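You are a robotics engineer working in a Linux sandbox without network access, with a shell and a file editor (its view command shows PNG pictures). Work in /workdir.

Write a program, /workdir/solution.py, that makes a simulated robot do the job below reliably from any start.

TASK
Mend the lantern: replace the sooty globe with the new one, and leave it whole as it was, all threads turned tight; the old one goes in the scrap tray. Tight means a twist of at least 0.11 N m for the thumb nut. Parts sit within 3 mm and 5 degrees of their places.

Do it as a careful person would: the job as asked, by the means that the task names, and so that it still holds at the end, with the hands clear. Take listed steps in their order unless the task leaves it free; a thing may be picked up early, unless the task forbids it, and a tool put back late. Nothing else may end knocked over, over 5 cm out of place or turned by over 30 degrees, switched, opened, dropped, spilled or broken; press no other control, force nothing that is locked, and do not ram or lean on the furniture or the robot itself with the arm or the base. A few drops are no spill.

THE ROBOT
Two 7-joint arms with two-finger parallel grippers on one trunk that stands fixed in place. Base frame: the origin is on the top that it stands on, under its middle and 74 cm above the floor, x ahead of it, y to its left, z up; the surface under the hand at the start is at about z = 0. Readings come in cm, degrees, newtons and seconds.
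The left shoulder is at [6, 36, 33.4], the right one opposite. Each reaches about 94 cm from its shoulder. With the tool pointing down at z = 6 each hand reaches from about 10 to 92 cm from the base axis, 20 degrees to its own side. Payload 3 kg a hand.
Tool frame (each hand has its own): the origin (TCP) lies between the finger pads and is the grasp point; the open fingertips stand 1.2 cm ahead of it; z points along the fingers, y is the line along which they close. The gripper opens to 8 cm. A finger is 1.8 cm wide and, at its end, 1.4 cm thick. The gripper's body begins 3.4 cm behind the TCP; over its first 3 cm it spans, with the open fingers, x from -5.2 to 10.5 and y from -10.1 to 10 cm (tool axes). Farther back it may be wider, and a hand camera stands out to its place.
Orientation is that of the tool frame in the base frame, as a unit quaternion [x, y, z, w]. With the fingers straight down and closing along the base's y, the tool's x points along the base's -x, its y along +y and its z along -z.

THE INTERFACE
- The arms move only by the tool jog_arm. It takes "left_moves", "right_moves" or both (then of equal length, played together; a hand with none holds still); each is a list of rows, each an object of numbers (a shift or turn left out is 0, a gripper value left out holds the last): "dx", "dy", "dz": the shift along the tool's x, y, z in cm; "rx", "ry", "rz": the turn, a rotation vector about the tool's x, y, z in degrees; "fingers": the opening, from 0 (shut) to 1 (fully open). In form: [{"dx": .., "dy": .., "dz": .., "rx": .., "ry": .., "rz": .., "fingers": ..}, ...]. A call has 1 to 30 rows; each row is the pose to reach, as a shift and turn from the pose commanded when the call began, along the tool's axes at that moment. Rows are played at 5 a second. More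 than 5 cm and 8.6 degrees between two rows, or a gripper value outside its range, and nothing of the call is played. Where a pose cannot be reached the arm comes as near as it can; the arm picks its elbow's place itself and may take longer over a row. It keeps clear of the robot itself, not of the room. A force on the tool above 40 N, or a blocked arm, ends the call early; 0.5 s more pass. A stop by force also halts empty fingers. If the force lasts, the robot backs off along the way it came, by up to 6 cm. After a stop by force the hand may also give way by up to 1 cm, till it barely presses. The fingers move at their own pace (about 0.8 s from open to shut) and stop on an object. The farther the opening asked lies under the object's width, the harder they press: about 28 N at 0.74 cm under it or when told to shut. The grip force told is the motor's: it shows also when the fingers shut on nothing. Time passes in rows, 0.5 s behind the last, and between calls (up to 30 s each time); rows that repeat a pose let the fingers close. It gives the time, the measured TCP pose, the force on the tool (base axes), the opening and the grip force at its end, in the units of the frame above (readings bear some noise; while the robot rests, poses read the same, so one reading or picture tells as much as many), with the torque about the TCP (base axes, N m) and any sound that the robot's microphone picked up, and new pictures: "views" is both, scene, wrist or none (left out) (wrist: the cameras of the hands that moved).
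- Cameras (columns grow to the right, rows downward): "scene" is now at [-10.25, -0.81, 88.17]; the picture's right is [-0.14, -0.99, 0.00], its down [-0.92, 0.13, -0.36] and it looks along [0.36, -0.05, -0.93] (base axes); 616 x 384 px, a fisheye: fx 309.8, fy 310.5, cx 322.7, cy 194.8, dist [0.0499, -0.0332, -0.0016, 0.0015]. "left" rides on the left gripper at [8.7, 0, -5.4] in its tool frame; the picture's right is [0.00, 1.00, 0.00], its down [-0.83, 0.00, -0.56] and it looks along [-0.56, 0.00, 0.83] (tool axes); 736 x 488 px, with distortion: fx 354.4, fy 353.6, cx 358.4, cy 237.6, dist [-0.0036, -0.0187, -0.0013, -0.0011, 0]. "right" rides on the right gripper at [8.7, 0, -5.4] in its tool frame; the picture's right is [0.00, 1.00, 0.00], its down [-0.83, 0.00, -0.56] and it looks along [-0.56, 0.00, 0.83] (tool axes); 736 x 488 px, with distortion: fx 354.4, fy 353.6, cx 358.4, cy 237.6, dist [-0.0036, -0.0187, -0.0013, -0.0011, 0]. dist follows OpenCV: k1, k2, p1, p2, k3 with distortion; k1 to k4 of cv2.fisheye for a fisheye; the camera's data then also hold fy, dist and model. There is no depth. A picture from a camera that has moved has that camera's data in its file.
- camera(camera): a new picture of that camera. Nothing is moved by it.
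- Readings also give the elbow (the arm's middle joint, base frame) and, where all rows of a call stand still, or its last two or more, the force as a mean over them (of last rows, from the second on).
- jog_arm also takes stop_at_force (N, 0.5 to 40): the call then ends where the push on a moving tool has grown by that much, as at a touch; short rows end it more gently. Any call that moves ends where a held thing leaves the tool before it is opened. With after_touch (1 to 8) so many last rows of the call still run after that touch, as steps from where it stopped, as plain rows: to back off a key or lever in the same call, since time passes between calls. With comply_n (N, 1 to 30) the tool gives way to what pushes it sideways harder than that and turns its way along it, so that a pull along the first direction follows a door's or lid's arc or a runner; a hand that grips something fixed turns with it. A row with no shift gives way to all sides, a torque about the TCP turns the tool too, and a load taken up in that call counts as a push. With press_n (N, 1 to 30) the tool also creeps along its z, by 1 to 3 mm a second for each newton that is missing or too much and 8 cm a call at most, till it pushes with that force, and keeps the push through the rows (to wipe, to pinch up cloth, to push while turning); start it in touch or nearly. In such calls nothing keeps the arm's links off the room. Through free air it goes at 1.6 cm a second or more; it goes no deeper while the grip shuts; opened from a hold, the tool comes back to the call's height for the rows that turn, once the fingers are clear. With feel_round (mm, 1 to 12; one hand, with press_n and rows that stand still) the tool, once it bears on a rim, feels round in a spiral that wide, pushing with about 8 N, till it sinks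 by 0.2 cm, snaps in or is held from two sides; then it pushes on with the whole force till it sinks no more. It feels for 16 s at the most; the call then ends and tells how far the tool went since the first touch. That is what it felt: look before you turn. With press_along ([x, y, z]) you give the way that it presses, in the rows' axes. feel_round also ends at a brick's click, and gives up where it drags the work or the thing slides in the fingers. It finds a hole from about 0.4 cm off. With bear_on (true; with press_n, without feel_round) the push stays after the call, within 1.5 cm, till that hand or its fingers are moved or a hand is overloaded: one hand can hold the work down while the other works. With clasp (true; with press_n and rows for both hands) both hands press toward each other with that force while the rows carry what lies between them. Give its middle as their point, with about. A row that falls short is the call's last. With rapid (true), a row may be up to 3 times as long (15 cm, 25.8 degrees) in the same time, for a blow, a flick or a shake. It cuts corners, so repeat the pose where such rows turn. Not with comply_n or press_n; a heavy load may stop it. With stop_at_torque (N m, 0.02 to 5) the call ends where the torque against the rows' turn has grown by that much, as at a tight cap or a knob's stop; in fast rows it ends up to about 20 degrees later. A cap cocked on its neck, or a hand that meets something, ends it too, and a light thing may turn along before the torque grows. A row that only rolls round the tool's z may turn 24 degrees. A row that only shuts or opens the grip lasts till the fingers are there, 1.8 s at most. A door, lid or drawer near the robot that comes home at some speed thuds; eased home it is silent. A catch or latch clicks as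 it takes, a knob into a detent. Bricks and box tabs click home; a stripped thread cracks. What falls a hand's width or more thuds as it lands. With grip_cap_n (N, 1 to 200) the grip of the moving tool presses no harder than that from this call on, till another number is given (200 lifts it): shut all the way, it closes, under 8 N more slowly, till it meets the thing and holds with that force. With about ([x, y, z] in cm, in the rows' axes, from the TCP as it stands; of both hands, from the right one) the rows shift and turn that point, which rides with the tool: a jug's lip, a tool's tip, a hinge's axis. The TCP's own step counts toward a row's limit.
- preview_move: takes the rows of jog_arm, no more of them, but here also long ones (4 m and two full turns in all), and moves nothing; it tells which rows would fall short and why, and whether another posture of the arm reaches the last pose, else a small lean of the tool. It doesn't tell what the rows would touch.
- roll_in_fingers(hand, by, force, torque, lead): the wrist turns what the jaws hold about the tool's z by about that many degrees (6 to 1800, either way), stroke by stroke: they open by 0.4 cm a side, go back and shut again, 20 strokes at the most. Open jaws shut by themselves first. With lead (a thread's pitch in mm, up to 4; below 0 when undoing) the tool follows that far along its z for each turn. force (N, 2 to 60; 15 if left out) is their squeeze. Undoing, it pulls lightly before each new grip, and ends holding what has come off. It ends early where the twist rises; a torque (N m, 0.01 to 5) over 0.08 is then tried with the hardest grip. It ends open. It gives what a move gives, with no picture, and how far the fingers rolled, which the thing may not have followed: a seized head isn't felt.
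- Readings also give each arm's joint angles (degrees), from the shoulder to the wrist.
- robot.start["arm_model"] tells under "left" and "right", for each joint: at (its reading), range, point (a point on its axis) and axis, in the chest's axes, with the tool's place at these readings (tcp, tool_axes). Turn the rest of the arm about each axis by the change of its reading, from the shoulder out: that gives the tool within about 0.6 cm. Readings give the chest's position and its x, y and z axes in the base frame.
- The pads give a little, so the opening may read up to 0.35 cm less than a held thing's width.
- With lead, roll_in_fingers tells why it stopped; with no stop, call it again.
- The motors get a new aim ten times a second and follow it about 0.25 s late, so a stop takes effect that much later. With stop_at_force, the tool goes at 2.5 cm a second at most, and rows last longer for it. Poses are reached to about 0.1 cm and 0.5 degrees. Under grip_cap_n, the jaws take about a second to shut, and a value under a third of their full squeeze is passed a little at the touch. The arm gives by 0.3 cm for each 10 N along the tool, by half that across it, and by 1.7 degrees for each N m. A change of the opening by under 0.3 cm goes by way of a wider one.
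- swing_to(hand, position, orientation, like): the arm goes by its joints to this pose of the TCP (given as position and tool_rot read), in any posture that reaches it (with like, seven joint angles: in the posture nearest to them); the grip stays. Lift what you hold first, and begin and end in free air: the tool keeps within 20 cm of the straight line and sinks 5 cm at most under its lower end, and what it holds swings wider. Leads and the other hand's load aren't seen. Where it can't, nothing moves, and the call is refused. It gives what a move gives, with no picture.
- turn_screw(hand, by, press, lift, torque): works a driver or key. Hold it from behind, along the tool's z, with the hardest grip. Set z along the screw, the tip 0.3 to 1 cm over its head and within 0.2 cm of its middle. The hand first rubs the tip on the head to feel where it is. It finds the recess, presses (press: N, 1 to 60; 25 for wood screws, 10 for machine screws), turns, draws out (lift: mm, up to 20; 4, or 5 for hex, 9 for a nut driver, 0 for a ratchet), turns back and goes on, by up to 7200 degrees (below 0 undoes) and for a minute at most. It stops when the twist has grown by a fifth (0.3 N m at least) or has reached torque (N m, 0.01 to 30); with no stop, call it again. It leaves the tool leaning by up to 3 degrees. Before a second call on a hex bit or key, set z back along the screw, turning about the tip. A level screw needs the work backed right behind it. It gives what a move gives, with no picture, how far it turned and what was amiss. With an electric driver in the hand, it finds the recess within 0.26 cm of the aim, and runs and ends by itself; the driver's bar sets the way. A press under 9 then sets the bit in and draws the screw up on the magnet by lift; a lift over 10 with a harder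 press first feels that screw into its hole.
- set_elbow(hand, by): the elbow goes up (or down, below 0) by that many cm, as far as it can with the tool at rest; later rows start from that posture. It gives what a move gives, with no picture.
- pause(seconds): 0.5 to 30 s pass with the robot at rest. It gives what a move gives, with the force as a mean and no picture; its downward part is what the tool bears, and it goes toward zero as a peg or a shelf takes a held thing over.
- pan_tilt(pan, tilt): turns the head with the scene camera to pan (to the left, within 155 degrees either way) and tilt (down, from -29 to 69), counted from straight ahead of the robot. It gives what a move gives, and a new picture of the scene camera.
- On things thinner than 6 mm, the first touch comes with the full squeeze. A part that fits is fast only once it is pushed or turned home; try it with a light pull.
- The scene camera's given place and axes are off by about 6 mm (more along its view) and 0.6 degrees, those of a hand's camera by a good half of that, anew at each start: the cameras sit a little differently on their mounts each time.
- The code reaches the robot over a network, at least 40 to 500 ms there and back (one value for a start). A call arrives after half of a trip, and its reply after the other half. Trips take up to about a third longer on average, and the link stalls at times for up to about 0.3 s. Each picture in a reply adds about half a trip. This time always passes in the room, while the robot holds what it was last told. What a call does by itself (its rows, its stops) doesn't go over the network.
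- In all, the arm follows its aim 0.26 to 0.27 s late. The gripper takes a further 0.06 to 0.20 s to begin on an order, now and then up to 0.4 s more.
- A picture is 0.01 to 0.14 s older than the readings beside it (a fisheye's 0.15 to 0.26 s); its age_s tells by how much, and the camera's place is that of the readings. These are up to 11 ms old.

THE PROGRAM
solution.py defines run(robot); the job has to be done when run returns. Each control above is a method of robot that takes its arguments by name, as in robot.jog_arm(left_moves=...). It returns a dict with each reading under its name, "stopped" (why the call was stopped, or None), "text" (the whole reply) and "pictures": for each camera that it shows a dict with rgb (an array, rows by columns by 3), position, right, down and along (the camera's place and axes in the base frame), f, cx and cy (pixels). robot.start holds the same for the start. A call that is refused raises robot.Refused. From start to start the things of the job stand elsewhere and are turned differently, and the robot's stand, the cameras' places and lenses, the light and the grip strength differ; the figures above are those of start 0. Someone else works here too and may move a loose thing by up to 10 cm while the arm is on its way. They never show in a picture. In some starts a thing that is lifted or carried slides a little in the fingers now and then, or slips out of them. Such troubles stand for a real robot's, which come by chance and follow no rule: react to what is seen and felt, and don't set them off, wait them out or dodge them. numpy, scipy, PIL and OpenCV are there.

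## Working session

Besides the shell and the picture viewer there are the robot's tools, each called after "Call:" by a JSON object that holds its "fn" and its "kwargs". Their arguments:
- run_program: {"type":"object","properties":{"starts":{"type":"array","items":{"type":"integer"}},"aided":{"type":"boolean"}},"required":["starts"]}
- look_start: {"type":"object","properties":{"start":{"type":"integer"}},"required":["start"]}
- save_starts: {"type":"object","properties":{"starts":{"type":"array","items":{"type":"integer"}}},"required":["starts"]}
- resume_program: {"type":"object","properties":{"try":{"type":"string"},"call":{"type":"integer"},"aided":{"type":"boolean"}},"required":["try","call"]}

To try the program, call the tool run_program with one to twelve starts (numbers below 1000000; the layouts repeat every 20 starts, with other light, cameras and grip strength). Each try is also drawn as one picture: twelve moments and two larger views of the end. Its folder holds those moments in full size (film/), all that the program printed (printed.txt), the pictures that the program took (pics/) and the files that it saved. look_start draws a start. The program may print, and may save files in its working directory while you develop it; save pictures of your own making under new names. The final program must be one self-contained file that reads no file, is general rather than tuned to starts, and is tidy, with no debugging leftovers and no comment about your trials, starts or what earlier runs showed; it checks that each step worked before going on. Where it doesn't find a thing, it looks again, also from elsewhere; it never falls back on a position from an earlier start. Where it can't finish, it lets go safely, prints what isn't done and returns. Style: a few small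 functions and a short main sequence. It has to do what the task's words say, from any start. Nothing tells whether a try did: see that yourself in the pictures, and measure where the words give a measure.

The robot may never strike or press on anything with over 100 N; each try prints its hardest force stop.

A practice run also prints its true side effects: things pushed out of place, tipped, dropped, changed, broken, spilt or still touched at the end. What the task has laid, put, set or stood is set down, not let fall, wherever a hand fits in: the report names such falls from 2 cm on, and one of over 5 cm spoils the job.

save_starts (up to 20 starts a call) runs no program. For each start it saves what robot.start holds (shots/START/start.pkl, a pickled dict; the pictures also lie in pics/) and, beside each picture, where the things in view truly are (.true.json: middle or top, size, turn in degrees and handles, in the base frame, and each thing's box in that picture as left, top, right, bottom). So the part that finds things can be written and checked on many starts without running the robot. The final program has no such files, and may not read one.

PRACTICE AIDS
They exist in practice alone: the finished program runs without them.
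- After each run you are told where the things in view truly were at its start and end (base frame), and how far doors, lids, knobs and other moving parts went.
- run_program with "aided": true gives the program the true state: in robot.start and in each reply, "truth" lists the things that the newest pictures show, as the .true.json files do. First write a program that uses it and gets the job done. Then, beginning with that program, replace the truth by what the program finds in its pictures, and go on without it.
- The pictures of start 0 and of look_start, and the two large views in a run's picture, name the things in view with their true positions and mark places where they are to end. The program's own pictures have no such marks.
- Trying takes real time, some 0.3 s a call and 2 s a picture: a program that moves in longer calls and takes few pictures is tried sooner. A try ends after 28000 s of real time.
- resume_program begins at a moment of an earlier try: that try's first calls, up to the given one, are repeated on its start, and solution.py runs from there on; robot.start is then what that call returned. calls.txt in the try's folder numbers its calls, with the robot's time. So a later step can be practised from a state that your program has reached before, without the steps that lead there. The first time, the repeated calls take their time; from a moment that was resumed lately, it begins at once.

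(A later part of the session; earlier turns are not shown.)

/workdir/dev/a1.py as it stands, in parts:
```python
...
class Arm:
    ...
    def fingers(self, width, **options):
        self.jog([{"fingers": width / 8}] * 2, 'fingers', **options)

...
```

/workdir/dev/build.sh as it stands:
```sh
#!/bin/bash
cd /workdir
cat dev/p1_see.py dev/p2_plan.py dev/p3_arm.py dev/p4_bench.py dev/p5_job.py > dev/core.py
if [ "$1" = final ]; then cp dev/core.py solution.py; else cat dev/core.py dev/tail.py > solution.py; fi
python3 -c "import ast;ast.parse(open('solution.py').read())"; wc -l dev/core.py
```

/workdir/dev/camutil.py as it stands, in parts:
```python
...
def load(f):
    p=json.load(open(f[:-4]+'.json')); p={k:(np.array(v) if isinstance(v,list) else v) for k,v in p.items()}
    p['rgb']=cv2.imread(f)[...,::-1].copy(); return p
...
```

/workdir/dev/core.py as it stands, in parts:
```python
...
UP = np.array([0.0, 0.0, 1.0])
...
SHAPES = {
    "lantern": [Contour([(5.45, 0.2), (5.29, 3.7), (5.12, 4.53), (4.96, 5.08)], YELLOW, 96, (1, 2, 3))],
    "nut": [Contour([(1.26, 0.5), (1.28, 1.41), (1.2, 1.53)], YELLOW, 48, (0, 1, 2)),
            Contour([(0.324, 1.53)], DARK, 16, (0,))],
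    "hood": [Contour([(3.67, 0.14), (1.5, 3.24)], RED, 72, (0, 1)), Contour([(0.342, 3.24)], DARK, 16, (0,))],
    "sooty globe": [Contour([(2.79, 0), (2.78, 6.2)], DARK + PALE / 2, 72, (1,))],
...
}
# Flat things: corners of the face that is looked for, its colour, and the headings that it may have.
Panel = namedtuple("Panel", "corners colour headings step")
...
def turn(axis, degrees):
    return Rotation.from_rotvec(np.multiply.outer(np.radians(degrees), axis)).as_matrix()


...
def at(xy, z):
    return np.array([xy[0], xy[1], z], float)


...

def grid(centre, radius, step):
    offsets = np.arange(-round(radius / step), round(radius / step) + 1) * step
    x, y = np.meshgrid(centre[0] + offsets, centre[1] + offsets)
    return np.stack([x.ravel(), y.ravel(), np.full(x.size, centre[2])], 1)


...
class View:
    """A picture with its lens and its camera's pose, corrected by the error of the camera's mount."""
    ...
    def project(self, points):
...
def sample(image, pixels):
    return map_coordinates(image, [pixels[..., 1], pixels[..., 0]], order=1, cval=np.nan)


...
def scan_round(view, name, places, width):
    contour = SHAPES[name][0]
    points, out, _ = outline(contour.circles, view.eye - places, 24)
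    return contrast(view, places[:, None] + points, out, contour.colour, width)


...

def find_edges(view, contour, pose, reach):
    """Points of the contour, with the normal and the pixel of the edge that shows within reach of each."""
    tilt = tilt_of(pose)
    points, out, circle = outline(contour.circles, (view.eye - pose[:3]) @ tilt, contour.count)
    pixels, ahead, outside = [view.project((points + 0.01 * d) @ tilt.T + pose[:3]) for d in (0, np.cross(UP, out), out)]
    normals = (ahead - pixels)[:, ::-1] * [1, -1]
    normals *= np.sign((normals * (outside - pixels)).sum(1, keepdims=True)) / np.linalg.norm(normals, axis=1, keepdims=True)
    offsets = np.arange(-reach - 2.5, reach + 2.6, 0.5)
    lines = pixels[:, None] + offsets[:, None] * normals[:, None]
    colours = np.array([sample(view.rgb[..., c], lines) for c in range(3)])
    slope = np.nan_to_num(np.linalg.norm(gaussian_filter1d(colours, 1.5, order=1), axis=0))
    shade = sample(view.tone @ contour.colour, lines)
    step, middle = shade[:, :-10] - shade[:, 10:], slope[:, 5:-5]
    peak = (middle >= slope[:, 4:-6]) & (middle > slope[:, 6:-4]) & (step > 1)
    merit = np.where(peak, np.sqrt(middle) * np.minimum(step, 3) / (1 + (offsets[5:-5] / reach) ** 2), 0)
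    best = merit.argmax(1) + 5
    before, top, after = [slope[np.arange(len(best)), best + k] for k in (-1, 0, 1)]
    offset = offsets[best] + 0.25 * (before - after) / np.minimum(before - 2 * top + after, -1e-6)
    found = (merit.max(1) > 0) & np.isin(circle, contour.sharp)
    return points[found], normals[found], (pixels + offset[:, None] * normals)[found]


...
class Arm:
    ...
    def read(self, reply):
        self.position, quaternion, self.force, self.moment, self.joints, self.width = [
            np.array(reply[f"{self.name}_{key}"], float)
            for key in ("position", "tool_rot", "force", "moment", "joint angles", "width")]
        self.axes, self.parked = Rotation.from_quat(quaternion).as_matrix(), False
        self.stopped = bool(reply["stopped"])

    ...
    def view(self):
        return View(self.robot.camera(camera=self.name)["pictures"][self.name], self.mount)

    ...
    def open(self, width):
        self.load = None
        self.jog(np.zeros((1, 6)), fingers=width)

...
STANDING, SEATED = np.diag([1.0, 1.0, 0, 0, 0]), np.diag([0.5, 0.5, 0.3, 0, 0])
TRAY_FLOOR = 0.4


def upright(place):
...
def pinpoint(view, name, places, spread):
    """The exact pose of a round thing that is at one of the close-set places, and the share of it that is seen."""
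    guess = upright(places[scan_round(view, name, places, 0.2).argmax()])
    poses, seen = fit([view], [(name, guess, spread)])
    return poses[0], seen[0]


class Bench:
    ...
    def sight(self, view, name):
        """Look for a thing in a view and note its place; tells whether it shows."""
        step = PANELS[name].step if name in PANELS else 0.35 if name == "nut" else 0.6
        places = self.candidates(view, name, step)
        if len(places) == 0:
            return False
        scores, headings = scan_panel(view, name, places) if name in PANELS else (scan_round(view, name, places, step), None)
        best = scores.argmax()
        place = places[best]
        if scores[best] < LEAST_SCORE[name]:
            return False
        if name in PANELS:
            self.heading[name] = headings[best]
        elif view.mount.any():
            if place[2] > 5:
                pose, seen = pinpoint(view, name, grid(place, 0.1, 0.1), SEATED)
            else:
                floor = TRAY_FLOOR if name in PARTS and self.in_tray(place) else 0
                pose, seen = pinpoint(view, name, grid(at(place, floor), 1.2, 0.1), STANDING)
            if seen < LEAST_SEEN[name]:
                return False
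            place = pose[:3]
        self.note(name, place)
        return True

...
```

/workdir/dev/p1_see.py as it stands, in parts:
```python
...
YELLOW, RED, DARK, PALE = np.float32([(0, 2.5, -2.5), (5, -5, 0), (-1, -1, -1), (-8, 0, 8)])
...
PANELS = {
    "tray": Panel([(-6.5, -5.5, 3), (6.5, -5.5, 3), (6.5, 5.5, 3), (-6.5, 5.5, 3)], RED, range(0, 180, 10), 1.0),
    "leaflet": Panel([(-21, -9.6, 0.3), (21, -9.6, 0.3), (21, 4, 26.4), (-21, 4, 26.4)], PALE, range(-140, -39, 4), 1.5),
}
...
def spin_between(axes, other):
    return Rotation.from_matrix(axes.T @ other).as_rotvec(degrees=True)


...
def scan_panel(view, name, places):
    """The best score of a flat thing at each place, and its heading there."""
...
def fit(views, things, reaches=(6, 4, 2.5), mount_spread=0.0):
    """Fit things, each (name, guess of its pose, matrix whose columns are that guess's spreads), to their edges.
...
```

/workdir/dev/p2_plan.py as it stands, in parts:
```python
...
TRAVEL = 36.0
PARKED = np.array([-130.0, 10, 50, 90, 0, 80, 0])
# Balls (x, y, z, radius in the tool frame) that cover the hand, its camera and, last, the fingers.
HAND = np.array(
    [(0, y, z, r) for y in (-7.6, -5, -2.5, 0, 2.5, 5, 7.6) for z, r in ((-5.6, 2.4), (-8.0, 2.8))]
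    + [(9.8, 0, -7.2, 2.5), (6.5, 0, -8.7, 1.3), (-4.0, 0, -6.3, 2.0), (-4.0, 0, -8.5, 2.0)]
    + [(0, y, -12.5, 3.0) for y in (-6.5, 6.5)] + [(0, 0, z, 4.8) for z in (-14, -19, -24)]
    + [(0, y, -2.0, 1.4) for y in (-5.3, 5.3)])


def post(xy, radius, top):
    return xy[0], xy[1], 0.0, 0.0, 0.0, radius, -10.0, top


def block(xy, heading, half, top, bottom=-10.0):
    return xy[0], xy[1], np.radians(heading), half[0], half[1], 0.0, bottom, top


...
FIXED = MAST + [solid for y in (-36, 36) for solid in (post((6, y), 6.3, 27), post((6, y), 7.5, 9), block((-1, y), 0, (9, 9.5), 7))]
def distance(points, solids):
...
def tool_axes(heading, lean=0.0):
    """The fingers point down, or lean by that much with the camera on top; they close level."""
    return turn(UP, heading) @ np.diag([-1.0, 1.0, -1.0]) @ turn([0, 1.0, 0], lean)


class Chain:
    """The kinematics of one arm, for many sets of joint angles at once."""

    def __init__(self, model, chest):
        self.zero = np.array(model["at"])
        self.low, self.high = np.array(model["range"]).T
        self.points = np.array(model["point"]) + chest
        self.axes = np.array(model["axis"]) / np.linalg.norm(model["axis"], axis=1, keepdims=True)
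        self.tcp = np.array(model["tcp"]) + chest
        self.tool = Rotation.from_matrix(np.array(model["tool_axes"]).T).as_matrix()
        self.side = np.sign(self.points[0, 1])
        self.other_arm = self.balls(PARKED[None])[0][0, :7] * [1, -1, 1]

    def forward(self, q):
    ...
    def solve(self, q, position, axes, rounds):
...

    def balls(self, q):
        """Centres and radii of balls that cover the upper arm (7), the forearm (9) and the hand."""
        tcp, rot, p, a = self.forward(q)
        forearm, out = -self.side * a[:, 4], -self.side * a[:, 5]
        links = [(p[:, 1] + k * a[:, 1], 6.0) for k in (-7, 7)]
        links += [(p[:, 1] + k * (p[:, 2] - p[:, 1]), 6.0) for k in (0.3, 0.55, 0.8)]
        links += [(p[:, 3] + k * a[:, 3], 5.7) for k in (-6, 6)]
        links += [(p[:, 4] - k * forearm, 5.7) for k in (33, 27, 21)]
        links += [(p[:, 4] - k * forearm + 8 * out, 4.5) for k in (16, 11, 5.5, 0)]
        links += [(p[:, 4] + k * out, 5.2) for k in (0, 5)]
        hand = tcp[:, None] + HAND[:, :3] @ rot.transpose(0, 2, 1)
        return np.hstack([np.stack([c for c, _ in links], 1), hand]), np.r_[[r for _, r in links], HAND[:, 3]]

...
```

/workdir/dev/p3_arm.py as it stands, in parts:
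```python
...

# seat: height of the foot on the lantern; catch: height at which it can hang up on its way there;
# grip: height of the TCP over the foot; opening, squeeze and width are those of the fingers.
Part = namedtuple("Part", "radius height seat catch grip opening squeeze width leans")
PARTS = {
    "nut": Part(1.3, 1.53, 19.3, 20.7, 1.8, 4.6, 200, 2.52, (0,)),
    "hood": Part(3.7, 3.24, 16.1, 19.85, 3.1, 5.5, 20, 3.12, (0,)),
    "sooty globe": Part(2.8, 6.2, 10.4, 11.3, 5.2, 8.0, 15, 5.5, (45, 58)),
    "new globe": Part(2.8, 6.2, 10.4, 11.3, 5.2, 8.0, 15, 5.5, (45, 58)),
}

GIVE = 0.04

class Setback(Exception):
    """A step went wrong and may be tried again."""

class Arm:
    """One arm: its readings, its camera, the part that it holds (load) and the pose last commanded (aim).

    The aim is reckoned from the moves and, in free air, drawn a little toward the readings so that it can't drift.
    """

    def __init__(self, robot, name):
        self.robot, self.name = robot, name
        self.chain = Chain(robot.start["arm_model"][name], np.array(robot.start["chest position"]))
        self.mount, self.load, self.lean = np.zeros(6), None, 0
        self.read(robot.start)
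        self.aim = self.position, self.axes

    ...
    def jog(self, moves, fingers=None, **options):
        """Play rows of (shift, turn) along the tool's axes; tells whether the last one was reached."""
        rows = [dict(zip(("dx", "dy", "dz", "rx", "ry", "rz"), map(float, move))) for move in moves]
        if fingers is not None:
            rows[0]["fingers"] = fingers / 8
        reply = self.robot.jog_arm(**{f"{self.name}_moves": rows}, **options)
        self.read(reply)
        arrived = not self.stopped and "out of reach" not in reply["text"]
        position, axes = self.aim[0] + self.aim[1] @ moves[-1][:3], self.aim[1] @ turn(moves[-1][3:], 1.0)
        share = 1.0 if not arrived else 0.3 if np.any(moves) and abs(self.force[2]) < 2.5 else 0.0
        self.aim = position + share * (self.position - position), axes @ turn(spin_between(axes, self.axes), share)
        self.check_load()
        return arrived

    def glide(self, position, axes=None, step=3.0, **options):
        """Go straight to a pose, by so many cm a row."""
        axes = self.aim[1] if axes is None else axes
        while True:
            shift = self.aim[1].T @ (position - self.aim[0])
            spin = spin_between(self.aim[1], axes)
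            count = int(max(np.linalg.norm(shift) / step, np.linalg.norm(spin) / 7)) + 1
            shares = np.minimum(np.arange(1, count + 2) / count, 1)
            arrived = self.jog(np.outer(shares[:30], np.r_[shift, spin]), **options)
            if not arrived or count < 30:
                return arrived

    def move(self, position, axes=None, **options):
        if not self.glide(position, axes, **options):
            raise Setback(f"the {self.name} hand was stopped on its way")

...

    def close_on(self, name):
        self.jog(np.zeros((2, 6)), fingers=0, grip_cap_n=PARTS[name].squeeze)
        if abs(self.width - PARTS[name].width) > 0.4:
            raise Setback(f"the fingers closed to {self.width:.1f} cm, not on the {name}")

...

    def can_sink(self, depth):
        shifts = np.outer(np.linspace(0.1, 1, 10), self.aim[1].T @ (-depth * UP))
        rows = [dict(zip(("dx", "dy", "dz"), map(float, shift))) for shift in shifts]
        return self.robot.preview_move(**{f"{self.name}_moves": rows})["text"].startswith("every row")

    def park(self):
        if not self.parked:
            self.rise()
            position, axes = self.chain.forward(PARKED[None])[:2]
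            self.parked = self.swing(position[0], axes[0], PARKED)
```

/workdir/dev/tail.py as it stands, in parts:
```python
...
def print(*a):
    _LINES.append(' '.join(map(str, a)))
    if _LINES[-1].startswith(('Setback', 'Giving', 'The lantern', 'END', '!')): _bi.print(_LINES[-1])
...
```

```bash
cd /workdir; cp -r dev dev_v18; python3 - <<'EOF'
s=open('dev/p1_see.py').read()
s=s.replace('''# Flat things: corners''','''# The whole profile (radius, height) of a part, and the tilts at which it can come to rest when it falls.
Body = namedtuple("Body", "profile tilts")
BODIES = {
    "nut": Body([(0.8, 0), (0.8, 0.5), (1.27, 0.5), (1.27, 1.53)], (90, 180)),
    "hood": Body([(3.67, 0), (3.67, 0.25), (1.56, 1.7), (1.56, 3.24)], (123, 180)),
    "sooty globe": Body([(2.79, 0), (2.79, 6.2)], (90,)),
    "new globe": Body([(2.79, 0), (2.79, 6.2)], (90,)),
}
# Flat things: corners''')
s=s.replace('''def grid(centre''','''def tipped(tilt, heading):
    return turn(UP, heading) @ turn([0, 1.0, 0], tilt)


def middle_height(name, tilt):
    """How high a part's middle is when it touches the table at that tilt."""
    radius, height = np.array(BODIES[name].profile).T
    return np.max(radius * np.sin(np.radians(tilt)) + (height[-1] / 2 - height) * np.cos(np.radians(tilt)))


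def grid(centre''')
s=s.replace('''def find_edges(''','''def match_silhouette(view, name, place, tilt):
    """Match a part that lies near the place at that tilt; gives the score, the place under its middle and its heading."""
    profile = np.array(BODIES[name].profile)
    rings = profile[:, None, :1] * turn(UP, range(0, 360, 15))[:, :, 0] + (profile[:, None, 1:] - profile[-1, 1] / 2) * UP
    shade = view.tone @ SHAPES[name][0].colour
    heading = 0.0
    for turns in (np.arange(0, 360, 15), np.arange(-15, 16, 5), np.arange(-6, 7, 2)):
        middle = place + UP * middle_height(name, tilt)
        centre = view.project(middle)
        cell = np.abs(rings).max() * view.picture["f"] / np.linalg.norm(middle - view.eye) / 28
        patch = sample(shade, centre + cell * np.mgrid[-96:96, -96:96].T)
        patch = np.nan_to_num(np.clip((patch - np.median(np.nan_to_num(patch))) / 2, 0, 1))
        matches = []
        for angle in heading + turns if tilt % 180 else [0.0]:
            corners = np.int32(16 * ((view.project(middle + rings @ tipped(tilt, angle).T) - centre) / cell + 64))
            mask = np.zeros((128, 128), np.float32)
            for pair in zip(corners, corners[1:]):
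                cv2.fillConvexPoly(mask, cv2.convexHull(np.vstack(pair)), 1, shift=4)
            rim = mask - cv2.GaussianBlur(mask, (0, 0), 4)
            _, score, _, pixel = cv2.minMaxLoc(cv2.matchTemplate(patch, rim / rim[rim > 0].sum(), cv2.TM_CCORR))
            matches.append((score, angle, pixel))
        score, heading, pixel = max(matches)
        slopes = view.project(middle + 0.1 * np.eye(3)[:2]) - centre
        place = place + at(0.1 * np.linalg.lstsq(slopes.T, cell * (np.array(pixel) - 32), rcond=None)[0], 0)
    return score, place, heading % (180 if "globe" in name else 360)


def find_edges(''')
open('dev/p1_see.py','w').write(s)
EOF
dev/build.sh
cat > /tmp/lie.py <<'EOF'
import pickle,sys,cv2,numpy as np,time
sys.path.insert(0,'dev')
from core import *
np.set_printoptions(suppress=True,precision=2,linewidth=200)
N={'nut':'thumb nut'}
rows=[]
only_tipped='-t' in sys.argv
for d in [a for a in sys.argv[1:] if a[0]!='-']:
    L=pickle.load(open(d+'/log.pkl','rb'))
    for e in L['events']:
        if e[0]!='sight' or e[3] not in BODIES or not e[2].any(): continue
        _,i,mount,name,before,ok,place,score=e[:8]
        v=dict(L['views'][i]); t=v['truth'].get(N.get(name,name))
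        if not t or t['centre'][2]>6: continue
        if only_tipped and t['tilt']<10: continue
        v['rgb']=cv2.imdecode(v['rgb'],1); V=View(v,mount)
        c=np.array(t['centre']); u=V.project(c)
        if not(0<u[0]<736 and 0<u[1]<488): continue
        floor=0.4 if name=='sooty globe' and t['centre'][2]>3.3 else 0
        step=0.35 if name=='nut' else 0.6
        P=grid(at(c,0)+[0.2,0.1,0],8,step); sc=scan_round(V,name,P,step); p=at(P[sc.argmax()],floor)
        pose,seen=pinpoint(V,name,grid(p,1.2,0.1),STANDING)
        t0=time.time()
        M=[match_silhouette(V,name,p,tl) for tl in (0,)+BODIES[name].tilts]
        tl=(0,)+BODIES[name].tilts; k=int(np.argmin(np.abs(np.array(tl)-t['tilt'])))
        print(d[5:],f'v{i}',name,'tilt',t['tilt'],f'd{np.linalg.norm(c-V.eye):.0f} scan {sc.max():.2f} seen {seen:.2f} match',np.array([m[0] for m in M]),'err',(M[k][1]-c)[:2],'head',M[k][2],f'{time.time()-t0:.2f}s')
EOF
python3 /tmp/lie.py -t runs/018_start{6,17,18,32}
```

```text
1010 dev/core.py
018_start6 v39 new globe tilt 90 d45 scan 0.88 seen 0.18 match [0.4  0.62] err [-0.02  0.11] head 122.0 0.30s
018_start17 v27 nut tilt 180 d52 scan 0.75 seen 0.81 match [0.31 0.32 0.32] err [ 0.09 -0.16] head 0.0 0.26s
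018_start17 v57 nut tilt 180 d42 scan 0.95 seen 0.95 match [0.38 0.33 0.4 ] err [0.04 0.03] head 0.0 0.26s
018_start17 v58 nut tilt 180 d28 scan 0.97 seen 0.83 match [0.42 0.45 0.47] err [0.02 0.01] head 0.0 0.26s
018_start17 v59 nut tilt 180 d14 scan 1.00 seen 0.33 match [0.47 0.53 0.62] err [0.1  0.08] head 0.0 0.25s
018_start17 v60 nut tilt 180 d42 scan 0.93 seen 0.95 match [0.36 0.34 0.39] err [0.05 0.03] head 0.0 0.28s
018_start17 v61 nut tilt 180 d42 scan 0.96 seen 0.98 match [0.36 0.34 0.39] err [-0.    0.01] head 0.0 0.28s
018_start17 v62 nut tilt 180 d27 scan 0.97 seen 0.86 match [0.42 0.45 0.47] err [0.04 0.04] head 0.0 0.27s
018_start17 v63 nut tilt 180 d14 scan 1.00 seen 0.38 match [0.43 0.51 0.63] err [0.11 0.06] head 0.0 0.27s
018_start17 v64 nut tilt 180 d42 scan 0.93 seen 0.95 match [0.37 0.34 0.39] err [0.06 0.01] head 0.0 0.26s
018_start17 v65 nut tilt 180 d42 scan 0.94 seen 0.95 match [0.37 0.35 0.39] err [0.03 0.04] head 0.0 0.24s
018_start17 v66 nut tilt 180 d27 scan 0.99 seen 0.78 match [0.41 0.46 0.47] err [0.04 0.04] head 0.0 0.26s
018_start17 v67 nut tilt 180 d14 scan 0.99 seen 0.42 match [0.46 0.51 0.62] err [0.15 0.1 ] head 0.0 0.26s
018_start18 v27 hood tilt 123 d44 scan 0.82 seen 0.19 match [0.35 0.67 0.35] err [ 0.03 -0.05] head 178.0 0.27s
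018_start32 v55 nut tilt 180 d42 scan 0.95 seen 0.89 match [0.36 0.35 0.38] err [-0.03  0.03] head 0.0 0.24s
018_start32 v56 nut tilt 180 d42 scan 0.89 seen 0.89 match [0.36 0.34 0.38] err [ 0. -0.] head 0.0 0.26s
018_start32 v57 nut tilt 180 d28 scan 0.92 seen 0.86 match [0.41 0.45 0.46] err [-0.04  0.01] head 0.0 0.23s
018_start32 v58 nut tilt 180 d14 scan 0.99 seen 0.38 match [0.45 0.51 0.59] err [-0.01  0.05] head 0.0 0.33s
018_start32 v59 nut tilt 180 d42 scan 0.89 seen 0.81 match [0.36 0.35 0.39] err [-0.03 -0.03] head 0.0 0.27s
018_start32 v60 nut tilt 180 d42 scan 0.91 seen 0.88 match [0.36 0.35 0.38] err [0.   0.02] head 0.0 0.27s
018_start32 v61 nut tilt 180 d28 scan 0.91 seen 0.81 match [0.41 0.44 0.46] err [-0.04  0.01] head 0.0 0.26s
018_start32 v62 nut tilt 180 d14 scan 0.98 seen 0.38 match [0.44 0.5  0.59] err [-0.06  0.04] head 0.0 0.27s
018_start32 v63 nut tilt 180 d42 scan 0.91 seen 0.86 match [0.37 0.35 0.39] err [-0.04 -0.01] head 0.0 0.31s
018_start32 v64 nut tilt 180 d42 scan 0.90 seen 0.88 match [0.36 0.35 0.38] err [-0.04  0.  ] head 0.0 0.27s
018_start32 v65 nut tilt 180 d28 scan 0.91 seen 0.78 match [0.41 0.44 0.46] err [-0.04  0.01] head 0.0 0.25s
018_start32 v66 nut tilt 180 d14 scan 0.97 seen 0.33 match [0.44 0.51 0.6 ] err [-0.06  0.04] head 0.0 0.27s
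018_start32 v67 nut tilt 180 d42 scan 0.88 seen 0.80 match [0.36 0.35 0.38] err [0.   0.02] head 0.0 0.26s
018_start32 v68 nut tilt 180 d42 scan 0.89 seen 0.80 match [0.36 0.35 0.38] err [0.   0.02] head 0.0 0.27s
018_start32 v69 nut tilt 180 d27 scan 0.89 seen 0.78 match [0.41 0.45 0.46] err [-0.    0.02] head 0.0 0.26s
018_start32 v70 nut tilt 180 d14 scan 0.98 seen 0.38 match [0.44 0.51 0.6 ] err [-0.06  0.04] head 0.0 0.30s
```

```bash
cd /workdir; cat > /tmp/ovl2.py <<'EOF'
import pickle,sys,cv2,numpy as np
sys.path.insert(0,'dev')
from core import *
N={'nut':'thumb nut'}
tiles=[]
for spec in sys.argv[2:]:
    d,name,ids=spec.split(':'); L=pickle.load(open(f'runs/{d}/log.pkl','rb'))
    mounts={}
    for e in L['events']:
        if e[0]=='sight' and e[2].any(): mounts[L['views'][e[1]]['camera']]=e[2]
    for i in map(int,ids.split(',')):
        v=dict(L['views'][i]); v['rgb']=cv2.imdecode(v['rgb'],1); t=v['truth'][N.get(name,name)]
        V=View(v,mounts.get(v['camera'],np.zeros(6))); c=np.array(t['centre'])
        tl=(0,)+BODIES[name].tilts; tilt=tl[int(np.argmin(np.abs(np.array(tl)-t['tilt'])))]
        sc,p,h=match_silhouette(V,name,at(c,0),tilt)
        u=V.project(c); r=max(t['size'])*0.8*v['f']/np.linalg.norm(c-V.eye)+4
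        M=np.array([[150/r,0,150-u[0]*150/r],[0,150/r,150-u[1]*150/r]])
        im=cv2.warpAffine(v['rgb'][...,::-1].copy(),M,(300,300),flags=cv2.INTER_CUBIC)
        sh=cv2.warpAffine(V.tone@SHAPES[name][0].colour,M,(300,300),flags=cv2.INTER_CUBIC)
        sh=cv2.cvtColor(np.uint8(np.clip((sh-np.median(sh))*50+60,0,255)),cv2.COLOR_GRAY2BGR)
        prof=np.array(BODIES[name].profile)
        rings=prof[:,None,:1]*turn(UP,range(0,360,6))[:,:,0]+(prof[:,None,1:]-prof[-1,1]/2)*UP
        px=V.project(p+UP*middle_height(name,tilt)+rings@tipped(tilt,h).T)@M[:,:2].T+M[:,2]
        for x in (im,sh):
            for ring in px: cv2.polylines(x,[np.int32(ring*16)],True,(0,255,0),1,cv2.LINE_AA,4)
        cv2.putText(im,f"v{i} t{t['tilt']} s{sc:.2f} h{h:.0f}",(2,14),0,0.5,(255,0,0),1); tiles+= [im,sh]
while len(tiles)%6: tiles.append(0*tiles[0])
cv2.imwrite(sys.argv[1],np.vstack([np.hstack(tiles[k:k+6]) for k in range(0,len(tiles),6)]))
EOF
python3 /tmp/ovl2.py /tmp/c.png "018_start6:new globe:39" 018_start18:hood:27,30,36,37 018_start32:nut:57,58 018_start17:nut:29,59
```

```text
(no output)
```

View /tmp/c.png

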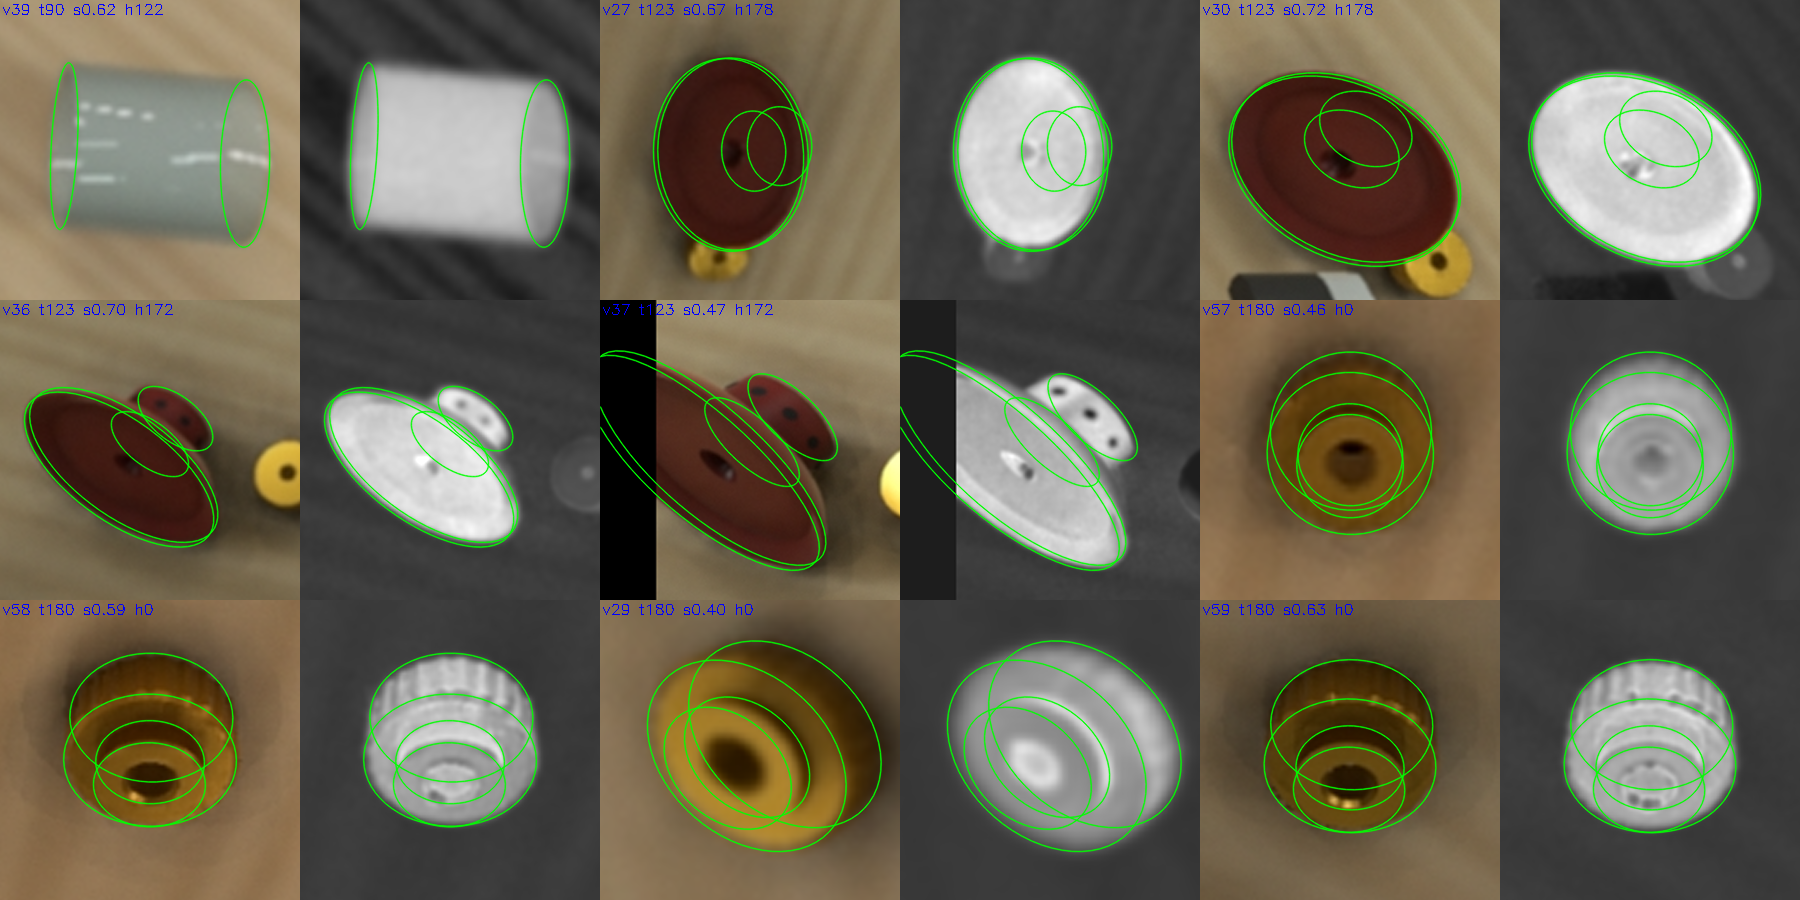

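```bash
cd /workdir; (python3 /tmp/lie.py runs/018_start{6,9,10,11,13,15} > /tmp/l1.txt &  python3 /tmp/lie.py runs/018_start{16,17,18,19,23,32} > /tmp/l2.txt; wait); cat /tmp/l1.txt /tmp/l2.txt > /tmp/l.txt; python3 - <<'EOF'
import re,collections,numpy as np
G=collections.defaultdict(list)
for l in open('/tmp/l.txt'):
    m=re.match(r'(\S+) v(\d+) (.*) tilt (\S+) d(\d+) scan (\S+) seen (\S+) match \[(.*?)\]',l)
    d,v,n,t,dist,sc,seen,M=m.groups(); M=[float(x) for x in M.split()]
    G[(n,int(float(t))//10*10,'near' if int(dist)<20 else 'far')].append((float(seen),M[0],M[0]-max(M[1:]),d+' v'+v))
for k,r in sorted(G.items()):
    a=np.array([x[:3] for x in r]); w=min(r,key=lambda x:x[2]+0.3*(x[0]-0.55))
    print(k,len(r),'seen',a[:,0].min(),np.median(a[:,0]),'m0',a[:,1].min(),np.median(a[:,1]),'lead %.2f %.2f %.2f'%(a[:,2].min(),np.median(a[:,2]),a[:,2].max()),'worst',w)
EOF
```

```text
('hood', 0, 'far') 26 seen 0.82 0.82 m0 0.76 0.8 lead 0.24 0.30 0.35 worst (0.82, 0.8, 0.25, '018_start11 v44')
('hood', 0, 'near') 23 seen 0.89 1.0 m0 0.66 0.77 lead 0.28 0.42 0.48 worst (0.9, 0.66, 0.28, '018_start11 v45')
('hood', 120, 'far') 1 seen 0.19 0.19 m0 0.35 0.35 lead -0.32 -0.32 -0.32 worst (0.19, 0.35, -0.32000000000000006, '018_start18 v27')
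('new globe', 0, 'far') 27 seen 0.45 0.76 m0 0.48 0.6 lead 0.25 0.35 0.43 worst (0.45, 0.48, 0.24999999999999997, '018_start6 v36')
('new globe', 0, 'near') 14 seen 0.55 0.835 m0 0.62 0.715 lead 0.38 0.45 0.53 worst (0.55, 0.64, 0.38, '018_start19 v47')
('new globe', 90, 'far') 1 seen 0.18 0.18 m0 0.4 0.4 lead -0.22 -0.22 -0.22 worst (0.18, 0.4, -0.21999999999999997, '018_start6 v39')
('nut', 0, 'far') 32 seen 0.58 0.905 m0 0.31 0.375 lead -0.05 -0.02 -0.01 worst (0.58, 0.44, -0.04999999999999999, '018_start16 v53')
('nut', 0, 'near') 24 seen 0.83 0.94 m0 0.54 0.56 lead -0.16 -0.12 -0.04 worst (0.95, 0.55, -0.15999999999999992, '018_start15 v26')
('nut', 180, 'far') 21 seen 0.78 0.86 m0 0.31 0.37 lead -0.06 -0.02 -0.01 worst (0.78, 0.41, -0.06, '018_start17 v66')
('nut', 180, 'near') 7 seen 0.33 0.38 m0 0.43 0.44 lead -0.20 -0.16 -0.14 worst (0.38, 0.43, -0.2, '018_start17 v63')
('sooty globe', 0, 'near') 12 seen 0.54 0.85 m0 0.71 0.735 lead 0.41 0.44 0.49 worst (0.54, 0.74, 0.44, '018_start19 v35')
```

```bash
cd /workdir; python3 - <<'EOF'
import re
s=open('dev/p2_plan.py').read()
s=s.replace('''# Balls (x, y, z, radius in the tool frame) that cover the hand, its camera and, last, the fingers.''','''# Balls (x, y, z, radius in the tool frame) that cover the hand with its camera, and the shut fingers.''')
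s=s.replace('''for z in (-14, -19, -24)]
    + [(0, y, -2.0, 1.4) for y in (-5.3, 5.3)])
''','''for z in (-14, -19, -24)])
FINGERS = np.array([(0, side * y, z, r) for side in (-1, 1) for y, z, r in ((1.3, -2.0, 1.4), (0.7, 0.3, 1.1))])

# A way down to a thing: the hand's lean and, down there, the fingers' opening, a further lean that the hand
# rocks to, the heading that it must have, and whether the wrist must have room for a whole turn.
Way = namedtuple("Way", "lean opening rock heading spin", defaults=(8.0, None, None, False))
''')
s=s.replace('''class Chain:''','''def way_down(station, way, heading, top=TRAVEL):
    """The poses (position, tool axes, opening) from high over the station to the end of the way."""
    heights = np.linspace(top, station[2], int(max(top - station[2], 0) / 4) + 2)
    path = [(at(station, z), tool_axes(heading, way.lean), 8 if z > station[2] else way.opening) for z in heights]
    leans = [] if way.rock is None else np.linspace(way.lean, way.rock, 5)[1:]
    return path + [(station, tool_axes(heading, lean), way.opening) for lean in leans]


class Chain:''')
s=s.replace("self.balls(PARKED[None])[0]","self.balls(PARKED[None], 8)[0]")
i=s.index('    def balls(self, q):')
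s=s[:i]+'''    def balls(self, q, opening):
        """Centres and radii of balls that cover the upper arm (7), the forearm (9), the hand and the fingers (4)."""
        tcp, rot, p, a = self.forward(q)
        forearm, out = -self.side * a[:, 4], -self.side * a[:, 5]
        links = [(p[:, 1] + k * a[:, 1], 6.0) for k in (-7, 7)]
        links += [(p[:, 1] + k * (p[:, 2] - p[:, 1]), 6.0) for k in (0.3, 0.55, 0.8)]
        links += [(p[:, 3] + k * a[:, 3], 5.7) for k in (-6, 6)]
        links += [(p[:, 4] - k * forearm, 5.7) for k in (33, 27, 21)]
        links += [(p[:, 4] - k * forearm + 8 * out, 4.5) for k in (16, 11, 5.5, 0)]
        links += [(p[:, 4] + k * out, 5.2) for k in (0, 5)]
        hand = np.vstack([HAND, FINGERS + np.sign(FINGERS) * [0, opening / 2, 0, 0]])
        centres = tcp[:, None] + hand[:, :3] @ rot.transpose(0, 2, 1)
        return np.hstack([np.stack([c for c, _ in links], 1), centres]), np.r_[[r for _, r in links], hand[:, 3]]

    def clearance(self, q, opening, solids):
        centres, radii = self.balls(q, opening)
        to_things = distance(centres[:, 7:], solids + FIXED) - radii[7:]
        to_table = centres[:, 7:-4, 2] - radii[7:-4] + 2
        to_itself = np.linalg.norm(centres[:, 14:, None] - centres[:, None, :4], axis=3) - radii[14:, None] - radii[:4]
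        to_other = np.linalg.norm(centres[:, 7:, None] - self.other_arm, axis=3) - radii[7:, None] - 9
        return np.min([to_things.min(1), to_table.min(1), to_itself.min((1, 2)), to_other.min((1, 2))], 0)

    def follow(self, q, path, solids, spin=False):
        """The least room along a path, to things and to the joints' limits, and the joints at its end."""
        room = np.full(len(q), 6.0)
        for k, (position, axes, opening) in enumerate(path):
            q, solved = self.solve(q, position, axes, 5 if k else 26)
            margin = np.minimum(q - self.low, self.high - q)
            margin[:, 3] = 2 * np.minimum(margin[:, 3], q[:, 3] - 30)
            room = np.where(solved, np.minimum(room, margin.min(1) / 4), -10)
            for extra in range(0, 360 if spin else 1, 45):
                room = np.minimum(room, self.clearance(q + extra * np.eye(7)[6], opening, solids))
        return room, q

    def postures(self, station, way, solids):
        """The best few postures with room for a way down to the station: (merit, heading, joints at the top)."""
        bearing = np.degrees(np.arctan2(station[1] - self.points[0, 1], station[0] - self.points[0, 0]))
        rolls = np.arange(-60.0, -20, 10) if way.spin else np.arange(-220.0, 135, 10)
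        if way.heading is not None:
            rolls = [(self.side * (way.heading - bearing) + 220) % 360 - 220]
        swivel, roll = [g.ravel() for g in np.meshgrid([0, -30, 30, -70, 70], rolls)]
        q = np.tile([0.0, 15, 0, 115, 0, 50, 0], (len(roll), 1))
        q[:, 0], q[:, 2], q[:, 6] = swivel - self.side * bearing, -swivel, roll
        heading = bearing + self.side * roll
        room, q = self.follow(q, way_down(station, way, heading)[::-1], solids, way.spin)
        merit = room - (np.abs(q[:, 2]) + np.abs(q[:, 4]) + np.abs(q[:, 6] + 45) / 4) / 200
        return [(merit[i], heading[i], q[i]) for i in np.argsort(-merit) if room[i] > -0.2][:6]
'''
open('dev/p2_plan.py','w').write(s)

s=open('dev/p3_arm.py').read()
i=s.index('# seat: height'); j=s.index('GIVE = ')
s=s[:i]+'''# seat: height of the foot on the lantern; catch: height at which it can hang up on its way there;
# grip: height of the TCP over the foot, and waist: the same if it has fallen over;
# opening, squeeze and width are those of the fingers, leans those of the hand.
Part = namedtuple("Part", "radius height seat catch grip waist opening squeeze width leans")
PARTS = {
    "nut": Part(1.3, 1.53, 19.3, 20.7, 1.8, 1.0, 4.6, 200, 2.52, (0,)),
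    "hood": Part(3.7, 3.24, 16.1, 19.85, 3.1, 0.15, 5.5, 20, 3.12, (0,)),
    "sooty globe": Part(2.8, 6.2, 10.4, 11.3, 5.2, 5.2, 8.0, 15, 5.5, (45, 58)),
    "new globe": Part(2.8, 6.2, 10.4, 11.3, 5.2, 5.2, 8.0, 15, 5.5, (45, 58)),
}
'''+s[j:]
s=s.replace('''    """One arm: its readings, its camera, the part that it holds (load) and the pose last commanded (aim).

''','''    """One arm: its readings, its camera, its way down, the pose last commanded (aim), and the part
    that it holds (load) with the TCP's height over that part's lowest point (grip).

''')
s=s.replace("self.mount, self.load, self.lean = np.zeros(6), None, 0","self.mount, self.way, self.load, self.grip = np.zeros(6), Way(0), None, 0.0")
s=s.replace('''        rows = [dict(zip(("dx", "dy", "dz", "rx", "ry", "rz"), map(float, move))) for move in moves]
        if fingers''','''        rows = as_rows(moves)
        if fingers''')
s=s.replace('''class Arm:''','''def as_rows(moves):
    return [dict(zip(("dx", "dy", "dz", "rx", "ry", "rz"), map(float, move))) for move in moves]


class Arm:''')
s=s.replace('''    def glide(self''','''    def move_to(self, position, axes):
        """The shift and turn, along the tool's axes, from the aim to a pose."""
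        return np.r_[self.aim[1].T @ (position - self.aim[0]), spin_between(self.aim[1], axes)]

    def glide(self''')
s=s.replace('''            shift = self.aim[1].T @ (position - self.aim[0])
            spin = spin_between(self.aim[1], axes)
            count = int(max(np.linalg.norm(shift) / step, np.linalg.norm(spin) / 7)) + 1
''','''            move = self.offset_to(position, axes)
            count = int(max(np.linalg.norm(move[:3]) / step, np.linalg.norm(move[3:]) / 7)) + 1
''').replace("np.r_[shift, spin]","move").replace("def move_to","def offset_to")
s=s.replace('''    def close_on(self, name):
        self.jog(np.zeros((2, 6)), fingers=0, grip_cap_n=PARTS[name].squeeze)
        if abs(self.width - PARTS[name].width) > 0.4:''','''    def close_on(self, name, across=False):
        """Grip a part where it is usually held, or across its widest place."""
        part = PARTS[name]
        self.jog(np.zeros((2, 6)), fingers=0, grip_cap_n=part.squeeze)
        if abs(self.width - (2 * part.radius - 0.1 if across else part.width)) > 0.4:''')
i=s.index('    def can_sink'); j=s.index('    def park')
s=s[:i]+'''    def can_follow(self, path):
        rows = as_rows(self.offset_to(position, axes) for position, axes, _ in path)
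        return self.robot.preview_move(**{f"{self.name}_moves": rows})["text"].startswith("every row")

'''+s[j:]
open('dev/p3_arm.py','w').write(s)
EOF
cat > dev/p4_bench.py <<'EOF'


# ---------------------------------------------------------------- what is where

LEAST_SCORE = {"leaflet": 0.4, "tray": 0.45, "lantern": 0.22, "nut": 0.55, "hood": 0.35,
               "sooty globe": 0.5, "new globe": 0.5}
LEAST_SEEN = {"lantern": 0.1, "nut": 0.4, "hood": 0.3, "sooty globe": 0.22, "new globe": 0.3}
STANDING, SEATED = np.diag([1.0, 1.0, 0, 0, 0]), np.diag([0.5, 0.5, 0.3, 0, 0])
TRAY_FLOOR = 0.4


def upright(place):
    return np.r_[place, 0.0, 0.0]


def pinpoint(view, name, places, spread):
    """The exact pose of a round thing that is at one of the close-set places, and the share of it that is seen."""
    guess = upright(places[scan_round(view, name, places, 0.2).argmax()])
    poses, seen = fit([view], [(name, guess, spread)])
    return poses[0], seen[0]


def examine(view, name, place):
    """The exact (place, tilt, heading) of a round thing near the place, or None if it isn't there."""
    if place[2] > 5:
        pose, seen = pinpoint(view, name, grid(place, 0.1, 0.1), SEATED)
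    else:
        pose, seen = pinpoint(view, name, grid(place, 1.2, 0.1), STANDING)
        if name in BODIES and seen < 0.55:
            matches = [match_silhouette(view, name, place, tilt) for tilt in (0,) + BODIES[name].tilts]
            score, middle, tilt, heading = max(matches, key=lambda match: match[0])
            if tilt and score > 0.3:
                return middle, tilt, heading
    return (pose[:3], 0, 0.0) if seen >= LEAST_SEEN[name] else None


class Bench:
    """The things as last seen: place (the foot, under the middle), tilt and heading.

    A thing that is held or lost has no place.
    """

    def __init__(self, robot):
        self.robot, self.arms = robot, [Arm(robot, "left"), Arm(robot, "right")]
        self.place, self.tilt, self.heading = {}, dict.fromkeys(PARTS, 0), {}
        self.overview, self.missed = None, {}

    def mounted(self):
        return [name for name in PARTS if name in self.place and self.place[name][2] > 5]

    def in_tray(self, place):
        return distance(place, [block(self.place["tray"], self.heading["tray"], (6, 5), 3)]) == 0

    def note(self, name, place):
        self.place[name] = place
        if name == "lantern":
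            self.place.update({part: at(place, self.place[part][2]) for part in self.mounted()})

    def solids_of(self, name):
        place = self.place.get(name)
        if place is None:
            return []
        if name == "lantern":
            return [post(place, 5.5, 7.5), post(place, 3.4, 11.5), post(place, 1, 20.8)]
        if name == "tray":
            return [block(place + out * turn(UP, self.heading[name] + k)[:, 0], self.heading[name] + k, (0.2, half), 3)
                    for k, out, half in ((0, 6.3, 5.5), (90, 5.3, 6.5), (180, 6.3, 5.5), (270, 5.3, 6.5))]
        if name == "leaflet":
            back = turn(UP, self.heading[name])[:, 1]
            return [block(place + back * k / 4, self.heading[name], (21, 9.7 - k / 4), 9 + k) for k in (0, 9, 18)]
        radius, height = PARTS[name][:2]
        if self.tilt[name] % 180:
            radius, height = np.hypot(radius, height / 2), 2 * radius
        return [post(place, radius, place[2] + height)]

    def solids(self, target=None):
        """What a hand must keep clear of on its way to the target; of the lantern as a target, the canister."""
        if target == "lantern" or target in self.mounted():
            others = set(self.place) - {"lantern", *self.mounted()}
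            return self.solids_of("lantern")[:1] + [solid for name in others for solid in self.solids_of(name)]
        return [solid for name in self.place if name != target for solid in self.solids_of(name)]

    def room(self, arm, way, target, station):
        postures = arm.chain.postures(station, way, self.solids(target))
        return postures[0][0] if postures else NO_ROOM

    def hidden(self, view, name, points):
        """Whether something else stands between the camera and each point."""
        screens = {"leaflet": [], "lantern": ["leaflet"]}.get(name, ["leaflet", "lantern", *self.mounted()])
        solids = FIXED + [solid for screen in screens for solid in self.solids_of(screen)]
        shares = np.minimum(np.arange(0, 26, 2.0)[:, None] / (view.eye[2] - points[:, None, 2:]), 1)
        return distance(points[:, None] + (view.eye - points)[:, None] * shares, solids).min(1) <= 0

    def candidates(self, view, name, step):
        """Places to look at: round the thing's last place or, if it has none, all over the table.

        Left out are the other globe's place and, in the overview, those where a closer look found nothing.
        """
        seats = np.zeros((0, 3))
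        if name in PARTS and "lantern" in self.place and view.mount.any():
            heights = PARTS[name].seat + np.arange(0, 0.65 if name == "nut" else 0.05, 0.1)
            seats = self.place["lantern"] + np.outer(heights, UP)
        if name in self.mounted():
            return seats
        places = grid(at(self.place[name], 0), 14, step) if name in self.place else grid((40, 0, 0), 45, step)
        places = places[~self.hidden(view, name, places + UP * (PARTS[name].height if name in PARTS else 3))]
        taken = [place for other, place in self.place.items() if other != name and "globe" in name and "globe" in other]
        for place in taken + self.missed.get(name, []) * (not view.mount.any()):
            places = places[np.linalg.norm(places - place, axis=1) > 4.5]
        return places if name in self.place else np.vstack([places, seats])

    def sight(self, view, name):
        """Look for a thing in a view and note where and how it lies; tells whether it shows."""
        step = PANELS[name].step if name in PANELS else 0.35 if name == "nut" else 0.6
        places = self.candidates(view, name, step)
        if len(places) == 0:
            return False
        scores, headings = (scan_panel if name in PANELS else scan_round)(view, name, places, step), None
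        if name in PANELS:
            scores, headings = scores
        place = places[scores.argmax()]
        if scores.max() < LEAST_SCORE[name]:
            return False
        if name in PANELS:
            self.heading[name] = headings[scores.argmax()]
        elif view.mount.any():
            floor = TRAY_FLOOR if name in PARTS and "tray" in self.place and self.in_tray(place) else 0
            found = examine(view, name, place + UP * floor)
            if found is None:
                return False
            place, self.tilt[name], self.heading[name] = found
        elif name not in self.place:
            self.tilt[name] = 0
        self.note(name, place)
        return True

    def observe(self, arm, name):
        """Make sure with a hand's camera that a thing is about where it was, and note its exact place."""
        view = arm.view()
        for thing in ["lantern"] * (name in self.mounted()) + [name]:
            if not self.sight(view, thing):
                place = self.place.pop(thing)
                self.missed[thing] = self.missed.get(thing, []) + [place] * (thing in PARTS)
                raise Setback(f"the {thing} isn't where it was")

    def is_bare_table(self, spot):
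        """Whether the overview shows the table's own colour all round the spot."""
        table = np.nanmedian(self.overview.shade(grid((30, 5, 0), 20, 2), PALE))
        return (np.abs(self.overview.shade(grid(spot, 5, 2.5), PALE) - table) < 1.3).all()
EOF
python3 - <<'EOF'
s=open('/workdir/dev/p4_bench.py').read()
s=s.replace('''        scores, headings = (scan_panel if name in PANELS else scan_round)(view, name, places, step), None
        if name in PANELS:
            scores, headings = scores
''','''        if name in PANELS:
            scores, headings = scan_panel(view, name, places)
        else:
            scores = scan_round(view, name, places, step)
''').replace("TRAY_FLOOR = 0.4\n","TRAY_FLOOR = 0.4\nNO_ROOM = -10.0\n")
open('/workdir/dev/p4_bench.py','w').write(s)
s=open('/workdir/dev/p1_see.py').read()
s=s.replace('''    """Match a part that lies near the place at that tilt; gives the score, the place under its middle and its heading."""''','''    """Match a part that lies near the place at that tilt; gives (score, place under its middle, tilt, heading)."""''')
s=s.replace("return score, place, heading % (180","return score, place, tilt, heading % (180")
open('/workdir/dev/p1_see.py','w').write(s)
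EOF
sed -i 's/sc,p,h=match/sc,p,_,h=match/' /tmp/ovl2.py; sed -i "s/'head',M\[k\]\[2\]/'head',M[k][3]/" /tmp/lie.py
```

```text
(no output)
```

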